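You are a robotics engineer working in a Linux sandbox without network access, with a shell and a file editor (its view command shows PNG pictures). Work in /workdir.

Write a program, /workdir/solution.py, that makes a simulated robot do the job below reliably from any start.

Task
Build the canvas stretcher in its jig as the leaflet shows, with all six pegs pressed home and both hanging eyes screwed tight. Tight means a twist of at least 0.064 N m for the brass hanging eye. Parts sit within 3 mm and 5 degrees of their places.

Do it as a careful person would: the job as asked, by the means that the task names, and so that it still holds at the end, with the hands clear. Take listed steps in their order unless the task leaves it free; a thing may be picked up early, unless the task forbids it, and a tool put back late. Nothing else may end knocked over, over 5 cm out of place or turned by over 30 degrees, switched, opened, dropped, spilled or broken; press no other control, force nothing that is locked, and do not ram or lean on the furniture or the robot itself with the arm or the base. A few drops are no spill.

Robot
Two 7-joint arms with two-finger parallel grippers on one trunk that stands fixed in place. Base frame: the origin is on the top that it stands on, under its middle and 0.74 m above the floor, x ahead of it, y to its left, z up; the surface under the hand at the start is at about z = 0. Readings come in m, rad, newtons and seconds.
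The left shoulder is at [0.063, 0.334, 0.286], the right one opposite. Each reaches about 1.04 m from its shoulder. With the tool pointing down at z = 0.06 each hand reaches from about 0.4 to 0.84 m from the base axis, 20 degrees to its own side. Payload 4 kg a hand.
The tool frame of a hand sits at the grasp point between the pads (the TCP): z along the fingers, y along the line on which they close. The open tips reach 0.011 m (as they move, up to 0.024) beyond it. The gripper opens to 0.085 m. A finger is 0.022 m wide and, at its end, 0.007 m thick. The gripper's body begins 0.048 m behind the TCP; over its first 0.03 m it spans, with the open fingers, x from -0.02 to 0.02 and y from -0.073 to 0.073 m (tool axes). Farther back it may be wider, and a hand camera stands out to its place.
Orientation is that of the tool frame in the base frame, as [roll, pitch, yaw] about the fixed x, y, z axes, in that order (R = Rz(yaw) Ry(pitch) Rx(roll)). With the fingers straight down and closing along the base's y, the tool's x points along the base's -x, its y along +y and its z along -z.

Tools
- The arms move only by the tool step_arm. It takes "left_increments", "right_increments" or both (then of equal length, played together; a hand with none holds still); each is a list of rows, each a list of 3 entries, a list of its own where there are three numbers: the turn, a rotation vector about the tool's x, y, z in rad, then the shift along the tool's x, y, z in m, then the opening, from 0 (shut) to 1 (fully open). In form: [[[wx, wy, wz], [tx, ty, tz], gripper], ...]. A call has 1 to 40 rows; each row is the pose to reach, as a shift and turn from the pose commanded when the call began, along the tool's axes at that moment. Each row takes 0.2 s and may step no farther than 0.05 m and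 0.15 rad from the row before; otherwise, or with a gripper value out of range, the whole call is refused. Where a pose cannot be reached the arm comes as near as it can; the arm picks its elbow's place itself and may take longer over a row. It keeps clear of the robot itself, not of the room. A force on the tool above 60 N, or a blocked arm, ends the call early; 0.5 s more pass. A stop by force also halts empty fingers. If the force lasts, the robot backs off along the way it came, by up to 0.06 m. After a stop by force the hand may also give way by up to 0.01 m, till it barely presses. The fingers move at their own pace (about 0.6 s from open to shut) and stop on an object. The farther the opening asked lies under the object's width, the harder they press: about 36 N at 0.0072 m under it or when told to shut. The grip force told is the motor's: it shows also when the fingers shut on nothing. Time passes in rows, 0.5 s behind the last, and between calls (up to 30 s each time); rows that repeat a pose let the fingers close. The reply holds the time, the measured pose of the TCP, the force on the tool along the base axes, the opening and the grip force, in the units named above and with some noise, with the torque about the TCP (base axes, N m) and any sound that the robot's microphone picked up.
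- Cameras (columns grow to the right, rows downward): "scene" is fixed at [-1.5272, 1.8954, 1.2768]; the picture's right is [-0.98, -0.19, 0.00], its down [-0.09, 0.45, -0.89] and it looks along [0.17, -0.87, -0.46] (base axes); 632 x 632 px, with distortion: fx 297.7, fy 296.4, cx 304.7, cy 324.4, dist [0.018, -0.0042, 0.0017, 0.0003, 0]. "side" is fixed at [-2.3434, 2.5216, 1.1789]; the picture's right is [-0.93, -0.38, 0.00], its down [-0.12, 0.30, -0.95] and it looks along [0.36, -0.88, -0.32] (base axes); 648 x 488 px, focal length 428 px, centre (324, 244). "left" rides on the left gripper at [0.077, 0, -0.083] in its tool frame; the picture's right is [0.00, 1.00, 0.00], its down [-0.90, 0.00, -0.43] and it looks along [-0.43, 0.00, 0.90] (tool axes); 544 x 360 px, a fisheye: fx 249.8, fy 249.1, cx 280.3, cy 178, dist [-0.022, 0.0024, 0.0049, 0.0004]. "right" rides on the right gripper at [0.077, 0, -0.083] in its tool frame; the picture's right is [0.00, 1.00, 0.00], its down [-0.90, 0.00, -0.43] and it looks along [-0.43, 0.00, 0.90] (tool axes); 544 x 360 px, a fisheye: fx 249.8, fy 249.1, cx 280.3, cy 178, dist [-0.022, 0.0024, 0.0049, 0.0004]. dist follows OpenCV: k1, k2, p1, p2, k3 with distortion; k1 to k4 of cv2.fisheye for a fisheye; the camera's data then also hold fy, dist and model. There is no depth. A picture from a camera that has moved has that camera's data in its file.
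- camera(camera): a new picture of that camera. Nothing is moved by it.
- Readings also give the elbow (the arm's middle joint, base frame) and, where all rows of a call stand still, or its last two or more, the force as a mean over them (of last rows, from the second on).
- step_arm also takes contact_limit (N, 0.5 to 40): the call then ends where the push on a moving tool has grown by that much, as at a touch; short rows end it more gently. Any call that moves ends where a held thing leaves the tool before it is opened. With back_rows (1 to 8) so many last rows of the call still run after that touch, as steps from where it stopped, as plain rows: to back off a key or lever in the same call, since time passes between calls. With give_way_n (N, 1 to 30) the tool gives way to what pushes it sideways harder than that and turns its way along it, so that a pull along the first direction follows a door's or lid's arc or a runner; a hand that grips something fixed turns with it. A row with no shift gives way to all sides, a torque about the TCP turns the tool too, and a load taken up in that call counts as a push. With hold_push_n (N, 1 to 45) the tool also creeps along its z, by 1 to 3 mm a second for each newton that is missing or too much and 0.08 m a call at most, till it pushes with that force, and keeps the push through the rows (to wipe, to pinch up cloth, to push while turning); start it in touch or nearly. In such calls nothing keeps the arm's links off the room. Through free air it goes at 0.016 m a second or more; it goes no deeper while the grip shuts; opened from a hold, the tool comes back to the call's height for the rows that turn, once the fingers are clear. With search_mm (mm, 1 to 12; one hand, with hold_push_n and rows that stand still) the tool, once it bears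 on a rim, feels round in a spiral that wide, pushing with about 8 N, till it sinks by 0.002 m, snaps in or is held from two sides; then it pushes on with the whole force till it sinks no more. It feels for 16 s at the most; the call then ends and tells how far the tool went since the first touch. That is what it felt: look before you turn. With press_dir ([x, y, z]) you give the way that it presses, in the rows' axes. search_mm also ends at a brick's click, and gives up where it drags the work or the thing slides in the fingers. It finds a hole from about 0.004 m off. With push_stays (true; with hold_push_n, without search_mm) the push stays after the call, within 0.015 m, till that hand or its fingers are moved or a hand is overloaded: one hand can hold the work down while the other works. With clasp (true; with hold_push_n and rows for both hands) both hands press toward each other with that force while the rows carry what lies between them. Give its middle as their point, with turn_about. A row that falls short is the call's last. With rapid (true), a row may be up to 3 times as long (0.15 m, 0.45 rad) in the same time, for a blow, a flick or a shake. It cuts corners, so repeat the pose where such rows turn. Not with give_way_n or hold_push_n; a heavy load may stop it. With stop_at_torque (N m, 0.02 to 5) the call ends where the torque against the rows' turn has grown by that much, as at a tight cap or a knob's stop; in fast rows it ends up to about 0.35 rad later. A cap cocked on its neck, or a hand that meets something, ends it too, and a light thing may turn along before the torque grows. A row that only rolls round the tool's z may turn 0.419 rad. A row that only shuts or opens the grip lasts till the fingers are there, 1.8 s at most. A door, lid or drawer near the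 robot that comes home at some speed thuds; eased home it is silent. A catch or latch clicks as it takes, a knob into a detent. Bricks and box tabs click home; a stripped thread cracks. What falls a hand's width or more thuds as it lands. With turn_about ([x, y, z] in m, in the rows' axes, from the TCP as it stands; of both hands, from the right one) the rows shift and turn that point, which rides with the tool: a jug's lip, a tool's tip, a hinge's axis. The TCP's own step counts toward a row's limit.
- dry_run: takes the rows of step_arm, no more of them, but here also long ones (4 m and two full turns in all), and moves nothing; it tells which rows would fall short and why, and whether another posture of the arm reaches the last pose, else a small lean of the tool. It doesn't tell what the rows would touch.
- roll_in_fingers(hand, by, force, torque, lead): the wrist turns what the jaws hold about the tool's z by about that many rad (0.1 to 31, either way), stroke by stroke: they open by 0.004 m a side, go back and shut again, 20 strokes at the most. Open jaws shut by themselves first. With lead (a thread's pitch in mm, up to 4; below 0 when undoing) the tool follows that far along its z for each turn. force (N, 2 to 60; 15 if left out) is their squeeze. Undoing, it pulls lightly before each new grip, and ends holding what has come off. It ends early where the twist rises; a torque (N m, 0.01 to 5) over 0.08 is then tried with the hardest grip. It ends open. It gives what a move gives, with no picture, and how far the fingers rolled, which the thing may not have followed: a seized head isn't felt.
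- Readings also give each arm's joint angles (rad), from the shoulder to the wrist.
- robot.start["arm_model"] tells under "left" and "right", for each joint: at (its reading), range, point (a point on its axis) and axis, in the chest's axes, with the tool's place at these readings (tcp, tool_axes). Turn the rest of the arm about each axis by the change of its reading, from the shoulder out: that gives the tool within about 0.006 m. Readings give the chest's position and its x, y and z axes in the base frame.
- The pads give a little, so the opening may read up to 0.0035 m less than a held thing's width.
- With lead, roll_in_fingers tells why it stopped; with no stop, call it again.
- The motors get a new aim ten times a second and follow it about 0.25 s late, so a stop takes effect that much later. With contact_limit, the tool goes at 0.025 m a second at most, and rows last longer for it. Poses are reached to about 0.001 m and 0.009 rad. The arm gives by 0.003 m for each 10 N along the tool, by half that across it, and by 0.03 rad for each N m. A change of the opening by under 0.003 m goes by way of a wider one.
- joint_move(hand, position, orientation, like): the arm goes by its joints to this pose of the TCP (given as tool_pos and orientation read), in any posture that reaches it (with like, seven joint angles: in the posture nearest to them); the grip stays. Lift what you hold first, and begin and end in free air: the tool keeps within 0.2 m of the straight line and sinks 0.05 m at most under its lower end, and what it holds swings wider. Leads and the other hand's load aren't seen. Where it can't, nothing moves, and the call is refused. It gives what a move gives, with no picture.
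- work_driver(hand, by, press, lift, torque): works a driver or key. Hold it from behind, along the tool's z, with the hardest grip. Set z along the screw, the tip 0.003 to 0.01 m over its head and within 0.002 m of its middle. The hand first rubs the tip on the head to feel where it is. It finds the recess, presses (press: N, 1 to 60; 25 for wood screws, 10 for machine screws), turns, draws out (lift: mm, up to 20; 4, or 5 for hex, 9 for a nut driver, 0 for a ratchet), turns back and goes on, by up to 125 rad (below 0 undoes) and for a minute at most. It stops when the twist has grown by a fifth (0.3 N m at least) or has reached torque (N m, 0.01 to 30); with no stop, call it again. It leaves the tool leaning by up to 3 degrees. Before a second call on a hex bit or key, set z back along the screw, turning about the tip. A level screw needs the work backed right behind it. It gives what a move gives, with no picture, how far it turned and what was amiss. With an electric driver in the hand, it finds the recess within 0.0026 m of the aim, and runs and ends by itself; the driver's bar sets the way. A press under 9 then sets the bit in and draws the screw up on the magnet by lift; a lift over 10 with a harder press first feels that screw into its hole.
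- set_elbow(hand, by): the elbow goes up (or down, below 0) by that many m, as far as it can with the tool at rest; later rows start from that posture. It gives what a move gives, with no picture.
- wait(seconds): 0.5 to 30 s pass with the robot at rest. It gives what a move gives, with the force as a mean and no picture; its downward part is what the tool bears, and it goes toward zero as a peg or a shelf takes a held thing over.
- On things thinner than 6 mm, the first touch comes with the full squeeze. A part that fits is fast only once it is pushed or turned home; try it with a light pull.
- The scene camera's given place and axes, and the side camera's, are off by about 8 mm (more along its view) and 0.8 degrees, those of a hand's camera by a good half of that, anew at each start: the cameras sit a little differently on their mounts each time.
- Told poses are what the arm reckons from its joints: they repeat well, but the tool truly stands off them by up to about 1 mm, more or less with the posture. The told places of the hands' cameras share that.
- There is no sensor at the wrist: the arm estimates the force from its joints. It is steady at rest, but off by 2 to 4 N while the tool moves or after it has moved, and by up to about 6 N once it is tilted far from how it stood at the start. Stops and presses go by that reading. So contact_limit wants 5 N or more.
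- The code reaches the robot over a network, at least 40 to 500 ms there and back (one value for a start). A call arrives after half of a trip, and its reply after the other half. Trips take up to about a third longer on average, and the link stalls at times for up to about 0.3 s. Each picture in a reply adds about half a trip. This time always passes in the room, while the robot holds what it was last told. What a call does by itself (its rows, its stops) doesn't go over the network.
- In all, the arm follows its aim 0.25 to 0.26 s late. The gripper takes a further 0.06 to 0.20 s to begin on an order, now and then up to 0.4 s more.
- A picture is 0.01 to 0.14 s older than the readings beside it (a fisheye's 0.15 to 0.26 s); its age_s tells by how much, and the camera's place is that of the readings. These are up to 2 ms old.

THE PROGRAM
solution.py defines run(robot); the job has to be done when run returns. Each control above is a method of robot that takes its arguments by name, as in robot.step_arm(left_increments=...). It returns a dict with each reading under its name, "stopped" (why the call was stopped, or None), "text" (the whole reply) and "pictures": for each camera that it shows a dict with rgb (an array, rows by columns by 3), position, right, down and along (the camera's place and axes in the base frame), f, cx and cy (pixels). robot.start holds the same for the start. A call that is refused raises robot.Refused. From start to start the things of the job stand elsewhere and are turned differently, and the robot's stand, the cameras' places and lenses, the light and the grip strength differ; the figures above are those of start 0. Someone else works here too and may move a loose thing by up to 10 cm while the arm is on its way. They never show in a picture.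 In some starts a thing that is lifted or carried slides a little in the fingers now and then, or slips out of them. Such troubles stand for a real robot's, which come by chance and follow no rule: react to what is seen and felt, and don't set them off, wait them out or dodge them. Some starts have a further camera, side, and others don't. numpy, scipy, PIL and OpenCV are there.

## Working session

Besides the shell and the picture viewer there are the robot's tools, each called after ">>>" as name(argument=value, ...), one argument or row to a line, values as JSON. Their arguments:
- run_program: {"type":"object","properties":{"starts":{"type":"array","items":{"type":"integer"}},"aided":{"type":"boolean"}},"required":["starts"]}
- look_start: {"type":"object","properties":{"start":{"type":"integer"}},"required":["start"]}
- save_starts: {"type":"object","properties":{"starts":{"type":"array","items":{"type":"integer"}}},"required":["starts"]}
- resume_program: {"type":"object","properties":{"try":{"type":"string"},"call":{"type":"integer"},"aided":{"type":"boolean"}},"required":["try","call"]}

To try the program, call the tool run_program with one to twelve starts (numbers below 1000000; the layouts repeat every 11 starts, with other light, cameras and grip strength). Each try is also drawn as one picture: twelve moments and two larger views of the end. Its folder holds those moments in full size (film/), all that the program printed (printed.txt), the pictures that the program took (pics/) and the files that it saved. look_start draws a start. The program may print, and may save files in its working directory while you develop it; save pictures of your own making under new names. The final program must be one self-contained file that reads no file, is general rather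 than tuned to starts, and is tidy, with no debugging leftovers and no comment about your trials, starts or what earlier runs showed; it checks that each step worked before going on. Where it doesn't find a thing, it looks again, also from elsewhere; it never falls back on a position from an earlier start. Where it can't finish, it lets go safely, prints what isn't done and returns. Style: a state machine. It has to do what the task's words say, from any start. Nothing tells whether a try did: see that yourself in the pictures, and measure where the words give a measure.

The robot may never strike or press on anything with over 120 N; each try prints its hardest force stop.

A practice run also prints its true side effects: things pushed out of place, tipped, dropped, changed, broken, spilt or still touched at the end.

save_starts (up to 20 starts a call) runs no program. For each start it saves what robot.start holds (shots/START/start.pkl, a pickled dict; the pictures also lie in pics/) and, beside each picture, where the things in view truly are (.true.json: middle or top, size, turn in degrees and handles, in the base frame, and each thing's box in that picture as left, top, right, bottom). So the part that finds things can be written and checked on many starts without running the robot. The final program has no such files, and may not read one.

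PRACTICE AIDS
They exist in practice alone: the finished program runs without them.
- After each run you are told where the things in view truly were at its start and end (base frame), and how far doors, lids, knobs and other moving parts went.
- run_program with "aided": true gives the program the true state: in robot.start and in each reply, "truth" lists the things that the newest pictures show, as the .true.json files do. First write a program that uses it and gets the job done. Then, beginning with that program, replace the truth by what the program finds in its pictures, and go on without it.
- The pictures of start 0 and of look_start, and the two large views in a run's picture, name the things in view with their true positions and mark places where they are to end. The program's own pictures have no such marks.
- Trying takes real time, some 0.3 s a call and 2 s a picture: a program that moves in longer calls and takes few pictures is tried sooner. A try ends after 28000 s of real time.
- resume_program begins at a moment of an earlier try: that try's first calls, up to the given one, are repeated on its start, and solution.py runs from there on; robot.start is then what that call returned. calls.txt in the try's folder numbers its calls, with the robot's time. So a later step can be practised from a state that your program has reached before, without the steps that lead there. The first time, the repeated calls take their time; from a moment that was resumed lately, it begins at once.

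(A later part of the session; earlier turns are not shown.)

```bash
cd /workdir; cat dev/s7_grasps.py dev/s8_hands.py
```

```text
# ------------------------------------------------------------------------------------- grasps

HOVER = 0.05            # how far above a grasp the hand looks at it
ABOVE_SEAT = 0.085      # how far above its seat a bar is looked at
ABOVE_HOLE = 0.022      # how far above the frame a small part's tip is looked at
TOUCH = 0.002           # finger tips may come down on what is under them, so they are checked this much higher
RELEASE = 0.011         # how much wider than a thing the jaws open to let it go
LYING_HEIGHT = {PEG: 0.008, EYE: 0.003}     # of the place where a lying part is gripped
LYING_TILT = 97 * DEG                       # of an eye, which rests on its ring and its collar
EYE_SLANT = 35 * DEG                        # an eye that slants more from the fingers gives way as it goes in
LEANS = np.arange(-60, 61, 10) * DEG        # of the tool, about the line on which its jaws close
DOWN = turn(np.pi * Y)


@dataclass(eq=False)
class Grasp:
    thing: Thing
    pose: np.ndarray                # of the tool, as the jaws shut
    width: float                    # between the shut jaws
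    cost: float
    gap: float = FULL_GAP           # between the jaws on their way down
    arm: Arm = None
    posture: np.ndarray = None      # of the arm, hovering above the thing
    seat: Thing = None              # where the thing goes; None if it has to be laid aside first

    @property
    def held(self):
        return self.thing.carried(inverse(self.pose))


def tight(clearance, scale=0.0025):
    """The cost of passing so closely."""
    return np.where(clearance > 0.0004, 1.5 * np.exp(-np.maximum(clearance, 0) / scale) + 3 * (clearance < 0.0012), np.inf)


def bar_grasps(bar):
    """Tool poses across the bar, beside its middle so that the camera sees that, and their costs."""
    bite = min(0.013, bar.centre[2] + BAR_HEIGHT / 2 - 0.0075)
    height = BAR_HEIGHT - bite + tip_reach(bar.kind.width)
    options = grid((-0.06, -0.045, -0.027, 0, 0.027, 0.045, 0.06), (0, np.pi))
    poses = np.array([[bar.pose @ level(x, 0, height, yaw) @ DOWN] for x, yaw in options])
    camera_side = np.sign(options[:, :1] * np.cos(options[:, 1:]))
    return poses, 30 * np.abs(np.abs(options[:, :1]) - 0.027) - 0.1 * camera_side


def pad_grasps(contacts, jaw_axes, width, floor):
    """Tool poses (attitudes by places on the pads) whose pads close on the contacts, with the
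    finger tips no lower than the floor, and their costs."""
    attitudes = np.array([along(contacts.mean(0), jaws[2] * jaws - Z, jaws) @ turn(lean * Y)
                          for jaws in jaw_axes for lean in LEANS]).reshape(-1, 4, 4)
    pads = grid(np.arange(-0.012, 0.0121, 0.0015), (0.007, 0.004, 0.002, 0, -0.002))
    poses = attitudes[:, None] @ np.array([frame((x, 0, bite - tip_reach(width))) for x, bite in pads])
    poses[..., 2, 3] = np.maximum(poses[..., 2, 3], floor - (poses[..., 2, :3] @ finger_points(width).T).min(-1))
    on_pads = (contacts - poses[..., None, :3, 3]) @ poses[..., :3, :3]
    margins = np.minimum(FINGER_HALF_WIDTH - np.abs(on_pads[..., 0]), tip_reach(width) - on_pads[..., 2])
    costs = (4 * np.exp(-np.maximum(margins, 0) / 0.0022).mean(-1) + 0.6 * (1 + poses[..., 2, 2])
             + 1.5 * np.abs(poses[..., 2, 1]))
    return poses, np.where((margins > 0.0015).mean(-1) > 0.6, costs, np.inf)


def lies_flat(part):
    """Whether it is an eye that lies with its ring about level."""
    return part.kind is EYE and abs(part.pose[2, 1]) > np.cos(17 * DEG)


def askew(held):
    """Whether it is an eye that has to be righted in the fingers before it can go in."""
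    return held.kind is EYE and angle(held.pose[:3, 2], -Z) > EYE_SLANT


def cross_grasps(part, direct):
    """Grasps on a peg's head or across an eye's ring; direct ones leave the shank free to go in."""
    kind, axis = part.kind, part.pose[:3, 2]
    if kind is PEG:
        normal, first, spread = axis, unit(np.cross(axis, Z + 1e-6 * X)), (-0.004, 0, 0.004)
    else:
        normal, first, spread = Z if lies_flat(part) else part.pose[:3, 1], part.pose[:3, 0], (0,)
    jaw_axes = [apply(turn(spin * normal), first) for spin in np.arange(0, 360, 15) * DEG]
    poses, costs = pad_grasps(apply(part.pose, np.outer(np.add(kind.hold, spread), Z)),
                              [jaws for jaws in jaw_axes if abs(jaws[2]) < 0.5 and abs(jaws @ axis) < 0.75],
                              kind.width, part.bottom)
    corners = grid((-FINGER_HALF_WIDTH, FINGER_HALF_WIDTH), (-kind.width, kind.width), [tip_reach(kind.width)], [1])
    on_part = inverse(part.pose) @ poses
    corners = on_part[..., :3, :] @ corners.T
    slant = np.arccos(np.clip(-on_part[..., 2, 2], -1, 1))
    shank_free, skew = corners[..., 2, :].min(-1) > SET_IN[kind] + 0.0005, np.abs(on_part[..., 2, 1])
    off_middle = np.abs(((kind.hold * Z - on_part[..., :3, 3]) * on_part[..., :3, 0]).sum(-1))
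    if not direct:
        overhang = (unit(on_part[..., None, :2, 2]) @ corners[..., :2, :]).max((-2, -1)) - LYING_HEIGHT[kind]
        costs += np.where(np.abs(slant - np.pi / 2) < 65 * DEG, (slant - np.pi / 2) ** 2 + 200 * np.maximum(overhang, 0), np.inf)
    elif kind is PEG:
        camera_low = np.maximum(-on_part[..., 2, 0] - 0.35, 0)
        costs += np.where(shank_free & (slant < 80 * DEG), slant ** 2 + 4 * camera_low, np.inf)
    else:
        can_be_righted = (on_part[..., 2, 0] > 0) & (skew < 0.2) & (slant < 110 * DEG)
        costs += np.where((off_middle < 0.007) & np.where(slant > EYE_SLANT, can_be_righted, shank_free),
                          2 * np.minimum(slant, EYE_SLANT) ** 2, np.inf)
    return poses, costs + 1.5 * skew + 400 * (kind is EYE) * np.maximum(off_middle - 0.004, 0)


def lengthwise_grasps(part):
    """Grasps on both ends of a lying part."""
    axis, length = part.pose[:3, 2], part.kind.size[2]
    contacts = apply(part.pose, np.outer((0.002, part.kind.hold), Z))
    contacts[:, 2] = part.centre[2] - abs(axis[2]) * length / 2 + 0.001
    jaw_axes = [compass(heading(axis) + yaw * DEG) for yaw in (0, 180, -12, 12, 168, 192) if abs(axis[2]) < 0.3]
    poses, costs = pad_grasps(contacts, jaw_axes, length, part.bottom)
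    off_middle = ((part.centre - poses[..., :3, 3]) * poses[..., :3, 1]).sum(-1)
    poses[..., :3, 3] += off_middle[..., None] * poses[..., :3, 1]
    return poses, costs + 2 * np.abs(poses[..., :3, 0] @ axis)


def resting(part):
    """The part as it has to stand or lie on something flat, and a box for what it rests on."""
    _, normal, axis = part.pose[:3, :3].T
    if abs(axis[2]) > np.cos((22 if part.kind is PEG else 12) * DEG):
        axis = np.sign(axis[2]) * Z
    elif lies_flat(part):
        axis, normal = compass(heading(axis)) + np.cos(LYING_TILT) * Z, Z
    part = Thing(part.kind, along(part.centre, axis, normal) @ frame(-part.kind.size[2] / 2 * Z), part.quality)
    part.pose = raised(part.pose, max(0, -part.bottom))
    return part, slab(frame(part.centre * [1, 1, 0]), (-0.05, 0.05), (-0.05, 0.05), (-0.01, max(0, part.bottom - 0.001)))


def load_of(held):
    """A few balls that stand for the held thing."""
    if held.kind in SHANK:
        return np.c_[apply(held.pose, np.outer((0.005, 0.014, held.kind.hold), Z)), (0.005, 0.006, held.kind.width / 2)]
    return held.balls


def seat_goals(scene, held, seat):
    """Tool poses that put the held thing at its seat (a small part with its tip on the hole), and
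    their costs: the camera should have the frame in view."""
    place = scene.place(seat).pose
    if held.kind not in SHANK:
        return np.array([place @ turn(yaw * Z) @ inverse(held.pose) for yaw in (0, np.pi)]), np.zeros(2)
    goals = np.array([place @ level(0, 0, SHANK[held.kind], yaw) @ inverse(held.pose) for yaw in np.arange(0, 360, 20) * DEG])
    inward = unit((scene.jig.pose - place)[:2, 3])
    return goals, 0.4 * (held.kind is PEG) * (1 - unit(goals[:, :2, 0]) @ inward)


def release_poses(held, width):
    """Tool poses that bring the held small part down on the origin till it or a finger touches,
    and their costs: how far it has yet to fall."""
    tools, falls = [], []
    for lean in LEANS:
        tool = turn(lean * Y) @ DOWN
        part = held.carried(tool)
        lowest = min(part.bottom, apply(tool, finger_points(width))[:, 2].min())
        stands = held.kind is PEG and part.pose[2, 2] > np.cos(6 * DEG)
        tools.append(moved(tool, -np.r_[part.centre[:2], lowest]))
        falls.append(part.bottom - lowest if stands else part.centre[2] - lowest - LYING_HEIGHT[held.kind])
    return np.array(tools), 300 * np.array(falls) + 0.5 * np.abs(LEANS)


def aside_goals(scene, arm, held, width, start):
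    """Tool poses that lay the held small part on a free spot of the bench near the start, and their costs."""
    spots = floor_points((0.2, -0.6), (0.66, 0.5), 0, 0.03).reshape(-1, 3)
    room = np.min([box.distance(spots) for box in scene.boxes() + scene.leaflet_cover()], 0)
    reach = np.linalg.norm(spots - arm.chain.foot, axis=1)
    ways = np.linalg.norm(spots - start, axis=1) + 8 * np.maximum(0.09 - room, 0) + 2 * np.abs(reach - 0.47)
    tools, falls = release_poses(held, width)
    leans = {*np.argsort(falls)[:2], np.abs(LEANS).argmin()}
    spot, lean, yaws = np.int32(grid(np.argsort(ways)[:4], leans, range(0, 360, 45))).T
    goals = np.array([level(*at, yaw * DEG) for at, yaw in zip(spots[spot], yaws)]) @ tools[lean]
    head_outward = ((goals @ held.pose)[:, :3, 2] * unit(spots[spot] - arm.chain.foot)).sum(1)
    return goals, ways[spot] + falls[lean] + 2 * (held.kind is PEG) * (1 + head_outward)


def carry_goals(scene, planner, held, width, seat, start):
    """Where the tool may take the held thing, at its seat or else at a free spot: the poses above
    it, their costs, and the lowest poses there."""
    if seat:
        goals, costs = seat_goals(scene, held, seat)
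        lowest = raised(goals, -SET_IN.get(held.kind, 0))
        # A bar waits beside its seat, where it does not hide the seat's fences.
        hover = ABOVE_HOLE * Z if held.kind in SHANK else ABOVE_SEAT * Z + (scene.jig.centre - scene.place(seat).centre) * [0.7, 0.7, 0]
    else:
        goals, costs = aside_goals(scene, planner.arm, held, width, start)
        hover, lowest = HOVER * Z, goals
    costs = costs + tight(planner.hand_clearance(raised(lowest, TOUCH), (width, width + RELEASE)), 0.004)
    fitting = np.isfinite(costs)
    return moved(goals[fitting], hover), costs[fitting], lowest[fitting]


def in_line(held):
    """The held eye, turned about the line between the pads till it points along the fingers."""
    return Thing(EYE, along(apply(held.pose, EYE.hold * Z), -Z, X) @ frame(-EYE.hold * Z))


def righting_paths(jig_pose, held):
    """Paths of the tool that turn an eye, gripped lying, in line with the fingers: its tip rests on
    a side of the brace while its ring is brought over the tip, then the hand comes upright."""
    slant, ring = angle(held.pose[:3, 2], -Z), apply(held.pose, EYE.hold * Z)
    tilt, lean = min(slant, 50 * DEG), max(slant - 50 * DEG, 0)
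    stages = [(0.005, 0.03, tilt, lean), (0.005, 0, tilt, lean), (0, 0, tilt, lean), (0, 0, tilt * 2 / 3, lean),
              (0, 0, tilt / 3, lean), (0, 0, 0, lean), (0, 0, 0, lean / 2), (0, 0, 0, 0), (0.005, 0, 0, 0), (0.005, 0.03, 0, 0)]
    path = np.array([frame((-back, 0, up)) @ turn(-tilt * Y) @ frame(EYE.hold * Z) @ turn((tilt + lean) * Y) @ DOWN @ frame(-ring)
                     for back, up, tilt, lean in stages])
    return np.array([jig_pose @ level(x, side * (BRACE.width / 2 + 0.0018), FRAME_TOP - 0.008, -side * np.pi / 2) @ path
                     for side in (-1, 1) for x in (0, -0.04, 0.04)])


def righting_way(scene, planner, held):
    """Which of the righting paths is the best, its first pose and the posture there; or None."""
    paths = righting_paths(scene.jig.pose, held)
    postures, costs = planner.postures(paths[:, 0], paths[:, -2])
    costs += [tight(planner.hand_clearance(path, [EYE.width]).min()) for path in paths]
    best = costs.argmin()
    return (best, paths[best, 0], postures[best]) if np.isfinite(costs[best]) else None


def fitting_grasps(planner, thing, poses, costs, width, spares):
    """For each attitude, the cheapest of its grasps that the hand has room for and the arm can reach."""
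    fits, usable = np.full((len(spares), *costs.shape), np.inf), np.isfinite(costs)
    for fit, spare in zip(fits, spares if usable.any() else ()):
        room = planner.hand_clearance(raised(poses[usable], TOUCH), (width, width + spare))
        fit[usable] = costs[usable] + tight(room) + tight(spare / 2)
    grasps = []
    for attitude in np.flatnonzero(np.isfinite(fits).any((0, 2))):
        spare, pad = np.unravel_index(fits[:, attitude].argmin(), fits[:, attitude].shape)
        grasps.append(Grasp(thing, poses[attitude, pad], width, fits[spare, attitude, pad], width + spares[spare], planner.arm))
    if grasps:
        tools = np.array([grasp.pose for grasp in grasps])
        for grasp, posture, cost in zip(grasps, *planner.postures(raised(tools, HOVER), tools, count=6)):
            grasp.posture, grasp.cost = posture, grasp.cost + cost
    return [grasp for grasp in grasps if np.isfinite(grasp.cost)]


def plan_grasp(scene, arm, other, thing, direct, failed=()):
    """The best grasp with which this arm can bring the thing to a seat (direct) or lay it aside, or
    None. It keeps away from the tool poses of grasps that failed."""
    kind, boxes = thing.kind, scene.boxes(thing)
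    if kind in SHANK:
        thing, floor = resting(thing)
        planner = Planner(arm, other, boxes + [floor], kind.width + 0.014)
        grasps = fitting_grasps(planner, thing, *cross_grasps(thing, direct), kind.width, (0.014, 0.008))
        if not direct:
            grasps += fitting_grasps(planner, thing, *lengthwise_grasps(thing), kind.size[2], (0.012, 0.007))
    else:
        planner = Planner(arm, other, boxes, kind.width + 0.02)
        grasps = fitting_grasps(planner, thing, *bar_grasps(thing), kind.width, (0.02, 0.013, 0.009, 0.006))
    for grasp, pose in itertools.product(grasps, failed):
        grasp.cost += 2 * np.exp(-distance(grasp.pose, pose) / 0.03 - swing_between(grasp.pose, pose) / 0.4)
    complete = []
    for grasp in sorted(grasps, key=lambda grasp: grasp.cost)[:12]:
        carrying = Planner(arm, other, boxes, grasp.width, load_of(grasp.held))
        righted = direct and askew(grasp.held)
        if righted and not righting_way(scene, carrying, grasp.held):
            continue
        held = in_line(grasp.held) if righted else grasp.held
        for seat in scene.free_seats(kind) if direct else [None]:
            hovers, costs, ends = carry_goals(scene, carrying, held, grasp.width, seat, thing.centre)
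            cost = np.min(costs + carrying.postures(hovers, ends, grasp.posture, count=6)[1], initial=np.inf)
            if np.isfinite(cost):
                grasp.seat, grasp.cost = seat, grasp.cost + cost
                complete.append(grasp)
                break
        if len(complete) == 4:
            break
    return min(complete, key=lambda grasp: grasp.cost, default=None)


# ------------------------------------------------------------------------------------- looking and carrying

# Views that cover the bench: x and y of the spot looked at, then yaw and slant in degrees.
SURVEY = {"left": [(0.33, -0.06, 0, 20), (0.45, 0.25, -20, 15), (0.40, 0.36, -80, 25), (0.24, 0.28, -120, 10),
                   (0.24, 0.10, -60, -15), (0.30, 0.22, 30, 0)],
          "right": [(0.45, -0.48, 0, 25), (0.58, -0.45, 0, 10), (0.52, -0.28, 20, 15), (0.33, -0.10, 70, 20),
                    (0.20, -0.30, 120, 15), (0.17, -0.48, 60, -15), (0.32, -0.45, -40, -5)]}
PARKING = {"left": (0.25, 0.55, 0.2), "right": (0.25, -0.62, 0.2)}
FULL_TURN = np.arange(-180, 180, 30) * DEG
CLEAR_HEIGHT = 0.11     # above this, the hand is clear of all that lies on the bench


def views_about(target, reach, yaws, slant):
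    """Tool poses that look at the target about these ways, and the cost of straying from them."""
    options = grid(yaws, np.arange(-40, 41, 20) * DEG, np.array([0, -15, 15, -30]) * DEG)
    poses = np.array([viewpoint(target, reach, yaw + aside, slant + steeper) for yaw, aside, steeper in options])
    return poses, np.abs(options[:, 1:]) @ [1.5, 2]


def close_views(part, boxes, earlier):
    """Tool poses for a close look at the part, and their costs: it must be in plain sight, and seen
    from another side than in the earlier views."""
    poses = np.array([viewpoint(part.centre, 0.19, yaw, slant)
                      for yaw, slant in grid(FULL_TURN, np.array([-25, -10, 10, 25, 35]) * DEG)])
    eyes, tops = (poses @ MOUNT)[:, :3, 3], part.balls[::4, :3] + 0.002 * Z
    costs = np.array([4 * np.any([box.hides(eye, tops) for box in boxes], 0).mean() for eye in eyes])
    for view in earlier:
        costs += [5 * max(0, 50 * DEG - angle(eye - part.centre, view.eye - part.centre)) for eye in eyes]
    return poses, costs


class Hands:
    """Both arms at the bench: one works while the other is parked."""

    def __init__(self, robot, scene):
        readings = dict(robot.start)
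        self.scene = scene
        self.arm, self.other = (Arm(robot, name, readings) for name in ("left", "right"))
        self.held = None        # what the working hand holds, in the tool's axes

    def nearest(self, point):
        return sorted((self.arm, self.other), key=lambda arm: np.linalg.norm(arm.chain.foot - point))

    def use(self, arm):
        if arm is not self.arm:
            self.park()
            self.arm, self.other = self.other, self.arm

    def park(self):
        self.reach(np.array([level(*PARKING[self.arm.name], yaw) @ DOWN for yaw in FULL_TURN]))

    def planner(self):
        return Planner(self.arm, self.other, self.scene.boxes(), self.arm.gap, self.held and load_of(self.held))

    def reach(self, poses, costs=0.0, ends=None):
        """Travels to the cheapest of the tool poses from which the arm can go straight on to its end
        pose. Returns its index."""
        planner = self.planner()
        for _ in range(3):
            postures, efforts = planner.postures(poses, ends, count=6)
            if not np.isfinite(efforts).any():
                break
            best = np.argmin(efforts + costs)
            with contextlib.suppress(NoWay):
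                self.arm.travel(planner, postures[best], poses[best])
                return best
        raise NoWay(f"the {self.arm.name} arm cannot get there")

    def view_of(self, arm, reply):
        other = self.other if arm is self.arm else self.arm
        return View(reply["pictures"][arm.name], arm, np.r_[arm.chain.column, other.chain.body(other.posture)])

    def snap(self):
        self.arm.call("wait", seconds=0.5)
        return self.view_of(self.arm, self.arm.call("camera", camera=self.arm.name))

    def look(self, poses, costs):
        self.reach(poses, costs)
        return self.snap()

    def survey(self, views, stray):
        """Adds the working hand's views of its side of the bench, each off the usual one by stray()."""
        arm = self.arm
        arm.set_gap(FULL_GAP)
        for spot in SURVEY[arm.name]:
            if views and self.scene.leaflet is None:
                self.scene.note_leaflet(views)
            x, y, yaw, slant = spot + stray()
            with contextlib.suppress(NoWay):
                views.append(self.look(*views_about(np.array([x, y, 0]), 0.3, [yaw * DEG], slant * DEG)))
        if not arm.camera_fix.any():
            fix = calibrate([view for view in views if view.arm is arm], arm.camera_fix)
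            if fix is None:
                raise Surprise(f"the {arm.name} camera shows too little to be calibrated")
            arm.camera_fix = fix

    def carry(self, width, seat):
        """Takes the held thing above its seat, or above a free spot. Returns the tool pose that sets it down."""
        hovers, costs, ends = carry_goals(self.scene, self.planner(), self.held, width, seat, self.arm.pose[:3, 3])
        return ends[self.reach(hovers, costs, ends)]

    def bring(self, width, seat):
        """Carries the held thing above its seat, anew if it has turned in the fingers. Returns the view from there."""
        for _ in range(3):
            axis = self.held.pose[:3, 2]
            self.carry(width, seat)
            view = self.regard()
            if angle(axis, self.held.pose[:3, 2]) < 8 * DEG:
                break
        self.scene.follow([view], self.load.boxes)
        return view

    def grips(self, width):
        return abs(self.arm.gap - width) < 0.004

    @property
    def load(self):
        return self.held.carried(self.arm.pose)

    def regard(self):
        """A view in which it has been seen how the held thing now sits in the fingers."""
        kind, view = self.held.kind, self.snap()
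        if not self.grips(kind.width):
            raise Trouble(f"the {kind.name} has slipped in the fingers")
        if kind in SHANK:
            grip = inverse(self.held.pose) @ frame(apply(self.held.pose, kind.hold * Z))
            skew = 12 if kind is EYE else 1.5
            stiffness = springs((2.5, 2.5, 2.5), (skew, 10, skew), grip)
            fits = [fit_part([view], kind, self.load.pose @ grip @ turn(pivot * DEG * Y) @ inverse(grip), stiffness)
                    for pivot in (0, -20, 20)]
            fits[0].quality += 0.03
            fit = fit_part([view], kind, best_of(fits, -1).pose, stiffness)
        else:
            fit = fit_thing([view], kind, self.load.pose, springs((8, 1.5, 1.5), (0.5, 4, 1), inverse(self.held.pose)), 0.2)
        if fit.quality > 0.45:
            self.held = fit.carried(inverse(self.arm.pose))
        return view

    def let_go(self, gap):
        """Opens the jaws and rises. Returns the thing as it was left."""
        thing, self.held = self.load, None
        self.arm.set_gap(gap)
        self.arm.rise(HOVER)
        return thing

    def straight_down(self):
        """The tool's pose as it is, but with the finger tips at the bench."""
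        return raised(self.arm.aim, tip_reach(0) - self.arm.aim[2, 3])

    def get_clear(self):
        height = self.arm.aim[2, 3]
        if height < 2 * CLEAR_HEIGHT:
            self.arm.rise(max(CLEAR_HEIGHT - height, 0.02))
```

```bash
cd /workdir; cat dev/s2_arm.py; cat dev/probe.py; cat dev/ds.py
```

```text
# ------------------------------------------------------------------------------------- the arms

FULL_GAP = 0.085
FINGER_HALF_WIDTH = 0.011
JOINT_MARGIN = np.array([0.05, 0.05, 0.05, 0.03, 0.05, 0.04, 0.06])
LEAST_ELBOW_BEND = 0.3
COLUMN_RADIUS = 0.048
TOUCH_FORCE = 6
POLE = [slab(np.eye(4), (-0.2, 0.025), (-0.025, 0.025), (0, 0.9)),
        slab(np.eye(4), (-0.09, 0.078), (-0.055, 0.055), (0, 0.115))]


def tip_reach(gap):
    """How far the finger tips stand beyond the TCP: they swing forward as they close."""
    link = 0.057
    return 0.024 - link + np.sqrt(link ** 2 - (gap / 2 - 0.005) ** 2)


def finger_points(gap):
    """Points on the outside of both finger ends, in the tool frame."""
    rows = [(x, side * (gap / 2 + back * thickness), tip_reach(gap) - depth)
            for depth, thickness in ((0, 0.007), (0.004, 0.007), (0.009, 0.008), (0.015, 0.012),
                                     (0.024, 0.013), (0.034, 0.014))
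            for x in np.linspace(-FINGER_HALF_WIDTH, FINGER_HALF_WIDTH, 4)
            for back in (0, 1) for side in (-1, 1)]
    return np.array(rows)


def hand_balls(gap, tips=True):
    """The hand from its finger tips to the wrist, as rows of x, y, z, radius in the tool frame."""
    tip = tip_reach(gap)
    one_side = [(0, gap / 2 + 0.008, tip - 0.044, 0.014), (0, gap / 2 + 0.018, tip - 0.056, 0.017),
                (0, 0.044 + 0.17 * gap, -0.062, 0.019), (0, 0.05 + 0.08 * gap, -0.078, 0.019),
                (0, 0.014, -0.076, 0.03), (0.06, 0.024, -0.155, 0.026)]
    if tips:
        one_side += [(x, gap / 2 + 0.004, tip - depth, 0.006)
                     for x in (-0.006, 0.006) for depth in (0.005, 0.022)]
    balls = [(x, side * y, z, r) for x, y, z, r in one_side for side in (-1, 1)]
    balls += [(0, 0, z, 0.04) for z in np.arange(-0.12, -0.29, -0.032)]
    balls += [(-0.038, 0, -0.102, 0.027), (0.082, 0, -0.101, 0.022), (0.052, 0, -0.118, 0.012)]
    return np.array(balls)


def place_balls(poses, balls):
    return balls[:, :3] @ poses[:, :3, :3].transpose(0, 2, 1) + poses[:, None, :3, 3]


def box_clearance(centres, radii, boxes):
    """For each set of balls, the least gap to any of the boxes."""
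    least = np.full(len(centres), 1.0)
    for box in boxes:
        least = np.minimum(least, (box.distance(centres) - radii).min(1))
    return least


def ball_clearance(centres, radii, others, other_radii):
    """For each set of balls, the least gap to its (or the one) set of other balls."""
    squares = ((centres ** 2).sum(-1)[..., None] + (others ** 2).sum(-1)[..., None, :]
               - 2 * centres @ np.swapaxes(others, -1, -2))
    return (np.sqrt(np.maximum(squares, 0)) - radii[:, None] - other_radii).min((1, 2))


class Chain:
    """Kinematics of one arm; every method takes a batch of postures."""

    LINK_RADII = np.array([0.058] * 8 + [0.048] * 6)

    def __init__(self, model, chest):
        self.rest = np.array(model["at"])
        self.low, self.high = np.array(model["range"]).T + [JOINT_MARGIN, -JOINT_MARGIN]
        self.low[3] = LEAST_ELBOW_BEND
        self.points = np.array(model["point"]) + chest
        self.axes = unit(model["axis"])
        self.tool = frame(model["tcp"] + chest, Rotation.from_matrix(np.array(model["tool_axes"]).T).as_matrix())
        self.foot = self.points[0] * [1, 1, 0]
        self.column = grid([self.foot[0]], [self.foot[1]], np.linspace(0, self.points[1, 2], 13), [COLUMN_RADIUS])

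    def forward(self, postures):
        """Tool poses, and a point on and the direction of each joint's axis."""
        change = np.atleast_2d(postures) - self.rest
        poses = np.tile(np.eye(4), (len(change), 1, 1))
        points, axes = np.zeros((2, len(change), 7, 3))
        for j, (point, axis) in enumerate(zip(self.points, self.axes)):
            points[:, j] = poses[:, :3, :3] @ point + poses[:, :3, 3]
            axes[:, j] = poses[:, :3, :3] @ axis
            twist = np.zeros((4, 4))
            twist[:3, :3] = np.cross(np.eye(3), axis)
            twist[:3, 3] = np.cross(point, axis)
            a = change[:, j, None, None]
            poses = poses @ (np.eye(4) + np.sin(a) * twist + (1 - np.cos(a)) * (twist @ twist))
        return poses @ self.tool, points, axes

    def solve(self, goals, seeds, rounds=25):
        """Postures near the seeds that reach the goals, and which of them do."""
        postures = np.clip(seeds, self.low, self.high)
        for _ in range(rounds):
            poses, points, axes = self.forward(postures)
            error = np.c_[goals[:, :3, 3] - poses[:, :3, 3],
                          0.3 * rotvec_of(goals[:, :3, :3] @ poses[:, :3, :3].transpose(0, 2, 1))]
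            reached = np.linalg.norm(error, axis=1) < 0.001
            if reached.all():
                break
            slopes = np.concatenate([np.cross(axes, poses[:, None, :3, 3] - points), 0.3 * axes], 2)
            for _ in range(2):
                square = slopes.transpose(0, 2, 1) @ slopes + 1e-4 * np.eye(6)
                step = (slopes @ np.linalg.solve(square, error[..., None]))[..., 0]
                slopes[((postures >= self.high) & (step > 0)) | ((postures <= self.low) & (step < 0))] = 0
            step /= np.maximum(1, np.abs(step).max(1, keepdims=True) / 0.4)
            postures = np.clip(postures + step, self.low, self.high)
        return postures, reached

    def links(self, points):
        """Centres of the balls that stand for the upper arm and the forearm."""
        shoulder, elbow, wrist = points[:, 1, None], points[:, 3, None], points[:, 5, None]
        return np.concatenate([shoulder + np.linspace(0, 1, 8)[:, None] * (elbow - shoulder),
                               elbow + np.linspace(1 / 6, 1, 6)[:, None] * (wrist - elbow)], 1)

    def body(self, posture):
        """The column, the links and the open hand as rows of x, y, z, radius."""
        poses, points, _ = self.forward(posture)
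        hand = hand_balls(FULL_GAP)
        return np.r_[self.column, np.c_[self.links(points)[0], self.LINK_RADII], np.c_[place_balls(poses, hand)[0], hand[:, 3]]]

    def seeds(self, goals, count):
        """For each goal, rough elbow-up postures that face it, with elbow and wrist varied."""
        wrists = goals[:, :3, 3] - 0.3 * goals[:, :3, 2] - self.points[1]
        facing = np.arctan2(wrists[:, 1], wrists[:, 0]) * np.sign(self.axes[0, 2])
        spread = np.random.default_rng(0).uniform(-1, 1, (count, 7))
        seeds = np.tile([0, 0.6, 0, 1.6, 0, 0.9, 0] + spread * [0.3, 0.3, 1.3, 0.4, 1.2, 0.7, 2.8], (len(goals), 1, 1))
        seeds[..., 0] += facing[:, None]
        return seeds


class Planner:
    """Finds postures and joint paths for one arm that keep clear of the robot and of the room."""

    TRAVEL_MARGIN = 0.012
    SELF_MARGIN = 0.008

    def __init__(self, arm, other, boxes, gap, load=None):
        """load: balls (in the tool frame) of what the hand carries."""
        self.arm, self.chain, self.boxes = arm, arm.chain, boxes
        self.tall = [box for box in boxes if box.corners()[:, 2].max() > 0.08]
        self.carrying = load is not None
        self.balls = hand_balls(gap) if load is None else np.r_[hand_balls(gap), load]
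        robot = np.r_[arm.chain.column, other.chain.body(other.posture)]
        self.robot, self.robot_radii = robot[:, :3], robot[:, 3]

    def body_clearance(self, poses, points):
        """The least gap from the arm to the robot itself, and from its links to the room."""
        hand, links, radii = place_balls(poses, self.balls), self.chain.links(points), self.balls[:, 3]
        own = len(self.chain.column)
        gaps = [ball_clearance(hand, radii, self.robot, self.robot_radii),
                ball_clearance(hand, radii, links[:, :6], Chain.LINK_RADII[:6]),
                ball_clearance(links, Chain.LINK_RADII, self.robot[own:], self.robot_radii[own:]) - 0.015,
                box_clearance(np.concatenate([hand, links], 1), np.r_[radii, Chain.LINK_RADII], POLE),
                box_clearance(links, Chain.LINK_RADII, self.tall) - 0.01,
                (links[..., 2] - Chain.LINK_RADII).min(1) - 0.07]
        return np.min(gaps, 0)

    def clearance(self, postures):
        poses, points, _ = self.chain.forward(postures)
        hand, radii = place_balls(poses, self.balls), self.balls[:, 3]
        return np.min([self.body_clearance(poses, points), box_clearance(hand, radii, self.boxes),
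                       (hand[..., 2] - radii).min(1)], 0)

    def hand_clearance(self, poses, gaps):
        """The least gap from the hand alone to the room and the columns, true to the finger tips."""
        body = hand_balls(max(gaps), tips=False)
        centres, columns = place_balls(poses, body), slice(2 * len(self.chain.column))
        least = ball_clearance(centres, body[:, 3], self.robot[columns], self.robot_radii[columns]) - self.SELF_MARGIN
        tips = place_balls(poses, np.vstack([finger_points(gap) for gap in gaps]))
        for points, radii in ((tips, 0), (centres, body[:, 3] + 0.003)):
            least = np.minimum(least, (points[..., 2] - radii).min(1))
            for box in self.boxes + POLE:
                if box.distance(points[:, ::7]).min() < np.max(radii) + 0.04:
                    alive = least > 0
                    least[alive] = np.minimum(least[alive], box_clearance(points[alive], radii, [box]))
        return least

    def postures(self, starts, ends=None, near=None, count=10):
        """For each start pose, the best posture from which the tool can go straight on to the end
        pose, and its cost (infinite where there is none)."""
        if not len(starts):
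            return np.zeros((0, 7)), np.zeros(0)
        near = self.arm.posture if near is None else near
        seeds = self.chain.seeds(starts, count)
        seeds[:, 0] = near
        postures, good = self.chain.solve(np.repeat(starts, count, 0), seeds.reshape(-1, 7))
        index = np.flatnonzero(good)
        cost = np.full(len(postures), np.inf)
        if len(index):
            first = last = postures[index]
            room = self.clearance(first)
            fine = room > self.SELF_MARGIN
            if ends is not None:
                last, reached = self.chain.solve(ends[index // count], first, 12)
                poses, points, _ = self.chain.forward(last)
                room = np.minimum(room, self.body_clearance(poses, points))
                steady = np.abs(last - first).max(1) < 0.8 + swing_between(starts[0], ends[0])
                fine &= reached & steady & (room > self.SELF_MARGIN)
            slack = np.min([np.minimum(q - self.chain.low, self.chain.high - q) for q in (first, last)], 0)
            costs = (0.3 * np.abs(first - near).max(1) + 0.05 * np.abs(first - near).sum(1)
                     + np.exp(-slack / 0.08).sum(1) + np.exp(-room / 0.012)
                     + 0.5 * np.maximum(np.abs(first[:, [2, 4]]) - 1.6, 0).sum(1)
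                     + 2 * np.maximum(0.25 - last[:, 5], 0)
                     + sum(4 * np.exp(-np.abs(first - posture).max(1) / 0.3) for posture in self.arm.shunned))
            cost[index] = np.where(fine, costs, np.inf)
        best = cost.reshape(-1, count).argmin(1) + count * np.arange(len(starts))
        return postures[best], cost[best]

    def route(self, goal):
        """Postures to pass through on the way to the goal posture."""
        start = self.arm.posture
        ends = np.array([start, goal])
        end_room = np.minimum(self.clearance(ends), self.TRAVEL_MARGIN) - 0.002
        end_heights = self.chain.forward(ends)[0][:, 2, 3]

        def clear(a, b, ceiling=1.0):
            way = np.linspace(a, b, int(np.abs(b - a).max() / 0.025) + 2)
            away = np.abs(way[:, None] - ends).max(2)
            needed = np.minimum(self.TRAVEL_MARGIN, (end_room + 0.03 * away).min(1))
            tool = self.chain.forward(way)[0][:, :3, 3]
            sag = min(tool[0, 2], tool[-1, 2]) - tool[:, 2].min()
            bow = np.linalg.norm(tool - np.linspace(tool[0], tool[-1], len(tool)), axis=1).max()
            return (sag < 0.04 and bow < 0.15 and tool[:, 2].max() < ceiling
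                    and (self.clearance(way) > needed).all())

        for rise in (0.03, 0.07, 0.15) if self.carrying else (1.0,):
            ceiling = end_heights.max() + rise
            if clear(start, goal, ceiling):
                return [goal]
            for path in self.bowed_paths(start, goal, min(rise, 0.12) - 0.015):
                if all(clear(a, b, ceiling) for a, b in zip(path, path[1:])):
                    return self.shortened(path, lambda a, b: clear(a, b, ceiling))
        return self.shortened(self.random_path(start, goal, clear), clear)

    def bowed_paths(self, start, goal, rise):
        """Paths on which the tool keeps its attitude and bows up and aside from the straight line."""
        a, b = self.chain.forward([start, goal])[0]
        shares = np.linspace(0, 1, int(max(np.abs(goal - start).max() / 0.35, distance(a, b) / 0.08)) + 3)[1:-1]
        seeds = start + np.outer(shares, goal - start)
        swung = self.chain.forward(seeds)[0]
        aside = np.cross(Z, unit((b - a)[:3, 3] * [1, 1, 0]))
        for offset, up in itertools.product((0, 0.06, -0.06, 0.13, -0.13, 0.2, -0.2), (rise / 2, rise)):
            goals = [along((1 - t) * a[:3, 3] + t * b[:3, 3] + np.sin(np.pi * t) * offset * aside + up * Z,
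                           (1 - t) * a[:3, 2] + t * b[:3, 2], pose[:3, 1]) for t, pose in zip(shares, swung)]
            postures, reached = self.chain.solve(np.array(goals), seeds, 15)
            path = [start, *postures[reached], goal]
            if np.abs(np.diff(path, axis=0)).max() < 1.2:
                yield path

    def random_path(self, start, goal, clear):
        """Two trees of postures grow from both ends until they meet."""
        rng = np.random.default_rng(1)
        trees = [[[start]], [[goal]]]
        for attempt in range(400):
            middle = start + rng.random() * (goal - start)
            target = np.clip(middle + rng.normal(0, 0.3 + attempt / 400, 7), self.chain.low, self.chain.high)
            tips = []
            for tree in trees[::1 if attempt % 2 else -1]:
                branch = min(tree, key=lambda path: np.linalg.norm(path[-1] - target))
                while (step := np.abs(target - branch[-1]).max()) > 1e-9:
                    following = branch[-1] + (target - branch[-1]) * min(1, 0.5 / step)
                    if not clear(branch[-1], following):
                        break
                    branch = branch + [following]
                    tree.append(branch)
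                target = branch[-1]
                tips.append(branch)
            if np.allclose(tips[0][-1], tips[1][-1]):
                from_start, from_goal = tips[::1 if attempt % 2 else -1]
                return from_start + from_goal[-2::-1]
        raise NoWay(f"no clear path for the {self.arm.name} arm")

    @staticmethod
    def shortened(path, clear):
        """The path without its start and without the postures that it can do without."""
        kept, i = [], 0
        while i < len(path) - 1:
            i = next(j for j in range(len(path) - 1, i, -1) if j == i + 1 or clear(path[i], path[j]))
            kept.append(path[i])
        return kept


class Arm:
    """One arm with its gripper and camera: sends the calls and keeps track of what was commanded."""

    def __init__(self, robot, name, readings):
        self.robot, self.name, self.readings = robot, name, readings
        self.chain = Chain(robot.start["arm_model"][name], np.array(robot.start["chest position"]))
        self.aim = self.pose
        self.opening = self.gap
        self.camera_fix, self.cast = np.zeros(6), None
        self.shunned = []       # postures to which there was no way

    @property
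    def pose(self):
        axes = Rotation.from_euler("xyz", self.readings[self.name + "_orientation"]).as_matrix()
        return frame(self.readings[self.name + "_tool_pos"], axes)

    @property
    def posture(self):
        return np.array(self.readings[self.name + "_joint angles"])

    @property
    def gap(self):
        return self.readings[self.name + "_finger_gap"]

    @property
    def wrist_roll(self):
        """How far the last joint is turned about the tool's z."""
        return self.posture[6] * np.sign(self.chain.axes[6] @ self.chain.tool[:3, 2])

    def call(self, control, **arguments):
        try:
            reply = getattr(self.robot, control)(**arguments)
        except self.robot.Refused as refusal:
            raise NoWay(f"{control} was refused: {refusal}") from None
        self.readings.update(reply)
        return reply

    def go(self, *goals, step=0.02, rest=0, **options):
        """Straight through the goals, then still for so many rows. Returns what stopped it, if anything."""
        rows, last, opening = [], self.aim, float(np.clip(self.opening / FULL_GAP, 0, 1))
        for goal in goals:
            count = int(max(distance(last, goal) / step, swing_between(last, goal) / 0.14)) + 1
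            for share in np.arange(1, count + 1) / count:
                row = inverse(self.aim) @ between(last, goal, share)
                rows.append([rotvec_of(row[:3, :3]).tolist(), row[:3, 3].tolist(), opening])
            last = goal
        reply = self.call("step_arm", **{self.name + "_increments": rows + rows[-1:] * rest}, **options)
        limited = "out of reach" in reply["text"]
        self.aim = self.pose if reply["stopped"] or limited or "hold_push_n" in options else last
        if limited and not reply["stopped"] and (distance(self.pose, last) > 0.003 or swing_between(self.pose, last) > 0.05):
            raise NoWay(f"the {self.name} arm is at the end of its reach")
        return reply["stopped"]

    def touch_down(self, goal, beyond=0.0, force=TOUCH_FORCE):
        """Gently down to the goal or beyond, or till it touches. Returns how far above the goal it ends."""
        self.go(raised(goal, -beyond), step=max(0.002, distance(self.aim, goal) / 25), contact_limit=force)
        return self.pose[2, 3] - goal[2, 3]

    def rise(self, height):
        with contextlib.suppress(NoWay):
            return self.go(raised(self.aim, height))

    def roll(self, by):
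        with contextlib.suppress(NoWay):
            self.go(self.aim @ turn(by / 2 * Z), self.aim @ turn(by * Z))

    def settle(self, goal, within=0.0005, swing=0.015, tries=2):
        """Goes to the goal and takes up what the joints leave over."""
        self.go(goal, rest=1)
        for _ in range(tries):
            if distance(self.pose, goal) < within and swing_between(self.pose, goal) < swing:
                break
            self.go(between(self.aim, self.aim @ inverse(self.pose) @ goal, 0.7), rest=1)

    def set_gap(self, gap):
        if gap != self.opening:
            self.opening = gap
            self.go(self.aim)

    def swing(self, posture, pose=None):
        """By the joints to the posture, or to the pose in the posture nearest to it."""
        pose = self.chain.forward(posture)[0][0] if pose is None else pose
        reply = self.call("joint_move", hand=self.name, position=pose[:3, 3].tolist(), like=posture.tolist(),
                          orientation=Rotation.from_matrix(pose[:3, :3]).as_euler("xyz").tolist())
        self.aim = self.pose if reply["stopped"] else pose
        if reply["stopped"]:
            raise Trouble(reply["stopped"])

    def travel(self, planner, posture, pose=None):
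        try:
            *waypoints, last = planner.route(posture)
            for waypoint in waypoints:
                self.swing(waypoint)
            self.swing(last, pose)
        except NoWay:
            self.shunned.append(posture)
            raise


# ---- development instrumentation (not part of the final program)
_NAMES={'peg':'wooden peg','eye':'brass hanging eye','long bar':'long stretcher bar','short bar':'short stretcher bar','brace':'narrow cross brace','jig':'stretcher jig','peg board':'peg board'}
_T=[]; _JOB=[]
def _d(t):
    if t is None: return 'None'
    c=t.centre; s='%s q%.2f %s yaw%.1f tilt%.1f'%(t.kind.name,t.quality,(c*1e3).round(1),np.degrees(heading(t.pose[:3,0])),np.degrees(angle(t.pose[:3,2],Z)))
    U=[u for u in _T if u['name']==_NAMES[t.kind.name] and 'yaw' in u]
    if U:
        u=min(U,key=lambda u:np.linalg.norm(c-u['centre'])); s+=' | err %s true yaw %d tilt %d'%(((c-u['centre'])*1e3).round(1),u['yaw'],u['tilt'])
    return s
def _wrap(owner,name,after=None,before=None):
    f=owner[name] if isinstance(owner,dict) else getattr(owner,name)
    def g(*a,**k):
        if before: before(*a,**k)
        r=f(*a,**k)
        if after: after(r,*a,**k)
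        return r
    g.__name__=name
    if isinstance(owner,dict): owner[name]=g
    else: setattr(owner,name,g)
def _state(name):
    def b(self):
        _JOB[:]=[self]; print('==',name,'t',self.hands.arm.readings['time_s'],'call',self.hands.arm.robot._n,self.hands.arm.name,'seat',SEATS.index(self.seat) if self.seat else None)
    _wrap(Job,name,before=b)
for _n in 'survey examine plan pick right_eye lay_bar check_bar insert press screw set_down recover finish give_up'.split(): _state(_n)
_loud=[False]
def _fit(r,*a,**k):
    if _loud[0]: print('    fit',_d(r),'moved',((r.centre-Thing(r.kind,a[2]).centre)*1e3).round(1))
_wrap(globals(),'fit_thing',_fit); _wrap(globals(),'fit_part',_fit)
def _noisy(owner,name):
    f=getattr(owner,name)
    def g(*a,**k):
        old=_loud[0]; _loud[0]=not _quiet[0]
        if _loud[0]: print('   ',name)
        try: return f(*a,**k)
        finally: _loud[0]=old
    setattr(owner,name,g)
_quiet=[False]
for _o,_n in ((Scene,'follow'),(Scene,'hole_in'),(Scene,'seen_again'),(Scene,'bar_in'),(Scene,'part_in'),(Hands,'regard')): _noisy(_o,_n)
_read=Scene.read
def _read2(self,views):
    _quiet[0]=True
    try: _read(self,views)
    finally: _quiet[0]=False
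    _T[:]=[u for T in _ALL[-len(views):] for u in T]
    for t in [self.jig,self.board]+self.loose+self.hints: print('    seen',_d(t))
    print('    filled',[SEATS.index(s) for s in self.filled],'done',[SEATS.index(s) for s in self.done])
Scene.read=_read2
_ALL=[]
_wrap(Job,'examine',lambda r,self: print('    examined',_d(self.thing)))
def _g(r,self):
    g=self.grasp; hp=apply(g.held.pose,g.thing.kind.hold*Z)
    print('    grasp cost %.1f lean %d gap %d width %d pad %.1f,%.1f seat %s'%(g.cost,np.degrees(angle(g.pose[:3,2],-Z)),g.gap*1e3,g.width*1e3,hp[0]*1e3,(tip_reach(g.width)-hp[2])*1e3,g.seat and SEATS.index(g.seat)))
_wrap(Job,'plan',_g)
_wrap(Arm,'touch_down',lambda r,self,goal,*a: print('    touch_down ends %.1f above, off %s'%(r*1e3,((self.pose-goal)[:2,3]*1e3).round(1))))
_wrap(Job,'note',before=lambda self,t: (_TROUBLES.append('%d:%s'%(self.hands.arm.robot._n,str(t)[:50])),print('!! TROUBLE',t)))
_TROUBLES=[]
import pickle as _pk, os as _os
_KINDS={k.name:k for k in (LONG_BAR,SHORT_BAR,BRACE,PEG,EYE,JIG,PEG_BOARD)}
_STATES={}
def _dump(job):
    sc=job.scene; t=lambda th: th and (th.kind.name,th.pose.copy(),th.quality)
    _STATES[job.hands.arm.robot._n]=dict(leaflet=sc.leaflet,jig=t(sc.jig),board=t(sc.board),loose=[t(x) for x in sc.loose],hints=[t(x) for x in sc.hints],
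        filled={SEATS.index(s):None if th is s else t(th) for s,th in sc.filled.items()},done=[SEATS.index(s) for s in sc.done],outdated=job.outdated,
        fix={a.name:(a.camera_fix,a.cast,a.opening,a.aim) for a in (job.hands.arm,job.hands.other)},active=job.hands.arm.name,turned=[job.turned[h] for h in HOLES],start=_START[0])
    _pk.dump(_STATES,open('states.pkl','wb'))
def _restore(job,d):
    sc=job.scene; t=lambda x: x and Thing(_KINDS[x[0]],x[1],x[2]); h=job.hands
    sc.leaflet=d['leaflet']; sc.jig=t(d['jig']); sc.board=t(d['board']); sc.loose=[t(x) for x in d['loose']]; sc.hints=[t(x) for x in d['hints']]
    sc.filled={SEATS[i]:t(x) or SEATS[i] for i,x in d['filled'].items()}; sc.done={SEATS[i] for i in d['done']}; job.outdated=d['outdated']
    if h.arm.name!=d['active']: h.arm,h.other=h.other,h.arm
    for a in (h.arm,h.other):
        a.camera_fix,a.cast,o,aim=d['fix'][a.name]
        if o is not None: a.opening,a.aim=o,aim
    job.turned=dict(zip(HOLES,d['turned'])); job.first_views=[]
_wrap(Job,'choose',before=_dump)
_START=[None]
def run(robot):
    d=None
    if 'RESUME' in globals():
        d=_pk.load(open('/workdir/runs/%s/states.pkl'%RESUME[0],'rb'))[RESUME[1]]
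        robot.start={**d['start'],**{a:b for a,b in robot.start.items() if a!='pictures'}}; robot._log[0]=('start',{},dict(robot.start)); robot._n=RESUME[1]
    _START[0]={**robot.start,'pictures':{a:b for a,b in robot.start['pictures'].items() if a in('left','right')}}
    job=Job(robot)
    if d:
        _restore(job,d); first=[job.survey]
        def once():
            del job.survey; return job.choose
        job.survey=once
        if 'experiment' in globals(): return experiment(job)
    job.run()
import sys; sys.path.insert(0,'/workdir/dev')
import subprocess; subprocess.run(['python3','/workdir/dev/build.py','lib'])
from lib import *
import pickle,glob,time,os
class FR:
    def __init__(s,start): s.start=start
def blockers_of(arms,h):
    o=arms['left' if h=='right' else 'right']; return np.r_[arms[h].chain.column,o.chain.body(o.posture)]
def load(run,cal=True):
    """returns views (list, each with .hand,.truth), arms"""
    L=pickle.load(open(f'/workdir/runs/{run}/log.pkl','rb')); st=L[0][2]; rd=dict(st)
    arms={h:Arm(FR(st),h,rd) for h in('left','right')}; V=[]
    cache=f'/tmp/fix_{run}.pkl'
    if cal and os.path.exists(cache):
        for h,f in pickle.load(open(cache,'rb')).items(): arms[h].camera_fix=f
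    for n,k,r in L:
        if n=='camera': rd.update(r['state'])
        if n in('start','camera'):
            for h in('left','right'):
                if h in r['pictures']:
                    v=View(r['pictures'][h],arms[h],blockers_of(arms,h)); v.hand=h; v.truth=r.get('truth'); v.start=n=='start'; V.append(v)
    return V,arms
RUNS=['013_start%d'%s for s in (13,14,15,16,17,18,19,20,22,23)]
def tile(ims,cols,path='/tmp/m.png',scale=1):
    ims=[np.uint8(np.clip(i*255,0,255)) if i.dtype!=np.uint8 else i for i in ims]
    ims=[np.dstack([i]*3) if i.ndim==2 else i for i in ims]
    if scale!=1: ims=[cv2.resize(i,None,fx=scale,fy=scale,interpolation=cv2.INTER_AREA if scale<1 else cv2.INTER_NEAREST) for i in ims]
    h=max(i.shape[0] for i in ims)+2; w=max(i.shape[1] for i in ims)+2
    W=np.zeros((h*((len(ims)+cols-1)//cols),w*cols,3),np.uint8)
    for k,i in enumerate(ims): W[k//cols*h:k//cols*h+i.shape[0],k%cols*w:k%cols*w+i.shape[1]]=i
    cv2.imwrite(path,W[...,::-1])
def truths(V):
    T=[]
    for v in V:
        for t in v.truth or []:
            if 'yaw' in t and not any(t['name']==u['name'] and np.linalg.norm(np.subtract(t['centre'],u['centre']))<0.02 for u in T): T.append(t)
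    return T
def err(thing,T,name):
    c=thing.centre; t=min([t for t in T if name in t['name']],key=lambda t:np.linalg.norm(c-t['centre']))
    dy=(np.degrees(heading(thing.pose[:3,0]))-t['yaw']+45)%90-45
    return '%s q%.2f d%s yaw%.1f tilt%.1f/%d'%(thing.kind.name,thing.quality,((c-t['centre'])*1e3).round(1),dy,np.degrees(angle(thing.pose[:3,2],Z)),t['tilt'])
def draw(v,things,scale=1):
    im=cv2.resize(v.rgb,None,fx=scale,fy=scale,interpolation=cv2.INTER_CUBIC)
    for t in things:
        P=t.kind.outline[:,:3] if t.kind.outline is not None else t.kind.balls[:,:3]
        for u in (v.project(apply(t.pose,P))+0.5)*scale-0.5: cv2.circle(im,np.int32(u*16),8,(255,0,255) if t.kind.outline is not None else (0,0,255),-1,shift=4)
    return im
KINDS={k.name:k for k in (LONG_BAR,SHORT_BAR,BRACE,PEG,EYE)}
def scene_of(run):
    d=pickle.load(open(f'/tmp/sc_{run}.pkl','rb')); sc=Scene(); sc.leaflet=d['leaflet']; sc.jig=Thing(JIG,d['jig']); sc.board=Thing(PEG_BOARD,d['board'])
    sc.loose=[Thing(KINDS[n],p,q) for n,p,q in d['loose']]; return sc
def arms_of(run):
    st=pickle.load(open(f'/workdir/runs/{run}/log.pkl','rb'))[0][2]; rd=dict(st); return {h:Arm(FR(st),h,rd) for h in('left','right')}
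def pics(run):
    """raw pictures in order with truth"""
    L=pickle.load(open(f'/workdir/runs/{run}/log.pkl','rb'))
    return [list(r['pictures'].values())[0]['rgb'] for n,k,r in L if n=='camera']
def calibrated(run):
    """views (index = pic number) with the cameras calibrated as in the job"""
    cache=f'/tmp/fix_{run}.pkl'
    if not os.path.exists(cache):
        V,arms=load(run); F={}
        for h,n in (('left',7),('right',8)): F[h]=calibrate([v for v in V if v.hand==h][:n],np.zeros(6))
        pickle.dump(F,open(cache,'wb'))
    V,arms=load(run); return V[2:],arms
def state_scene(run,call):
    S=pickle.load(open(f'/workdir/runs/{run}/states.pkl','rb')); d=S[call]; K={**KINDS,'jig':JIG,'peg board':PEG_BOARD}
    sc=Scene(); t=lambda x: x and Thing(K[x[0]],x[1],x[2])
    sc.leaflet=d['leaflet']; sc.jig=t(d['jig']); sc.board=t(d['board']); sc.loose=[t(x) for x in d['loose']]; sc.hints=[t(x) for x in d['hints']]
    sc.filled={SEATS[i]:t(x) or SEATS[i] for i,x in d['filled'].items()}; sc.done={SEATS[i] for i in d['done']}
    return sc
def arms_at(run,call):
    L=pickle.load(open(f'/workdir/runs/{run}/log.pkl','rb')); st=L[0][2]; rd=dict(st)
    for n,k,r in L[1:call+1]: rd.update(r.get('state',r))
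    return {h:Arm(FR(st),h,rd) for h in('left','right')}
def views_at(run,numbers):
    """dict pic number -> calibrated view, only these"""
    L=pickle.load(open(f'/workdir/runs/{run}/log.pkl','rb')); st=L[0][2]; rd=dict(st)
    S=pickle.load(open(f'/workdir/runs/{run}/states.pkl','rb')); fix=S[max(S)]['fix']
    arms={h:Arm(FR(st),h,rd) for h in('left','right')}; V={}; i=-1
    for h in arms: arms[h].camera_fix,arms[h].cast=fix[h][:2]
    for n,k,r in L:
        if n!='camera': continue
        i+=1
        if i in numbers:
            rd.update(r['state']); h=k['camera']; v=View(r['pictures'][h],arms[h],blockers_of(arms,h)); v.hand=h; v.truth=r.get('truth'); V[i]=v
    return V
```

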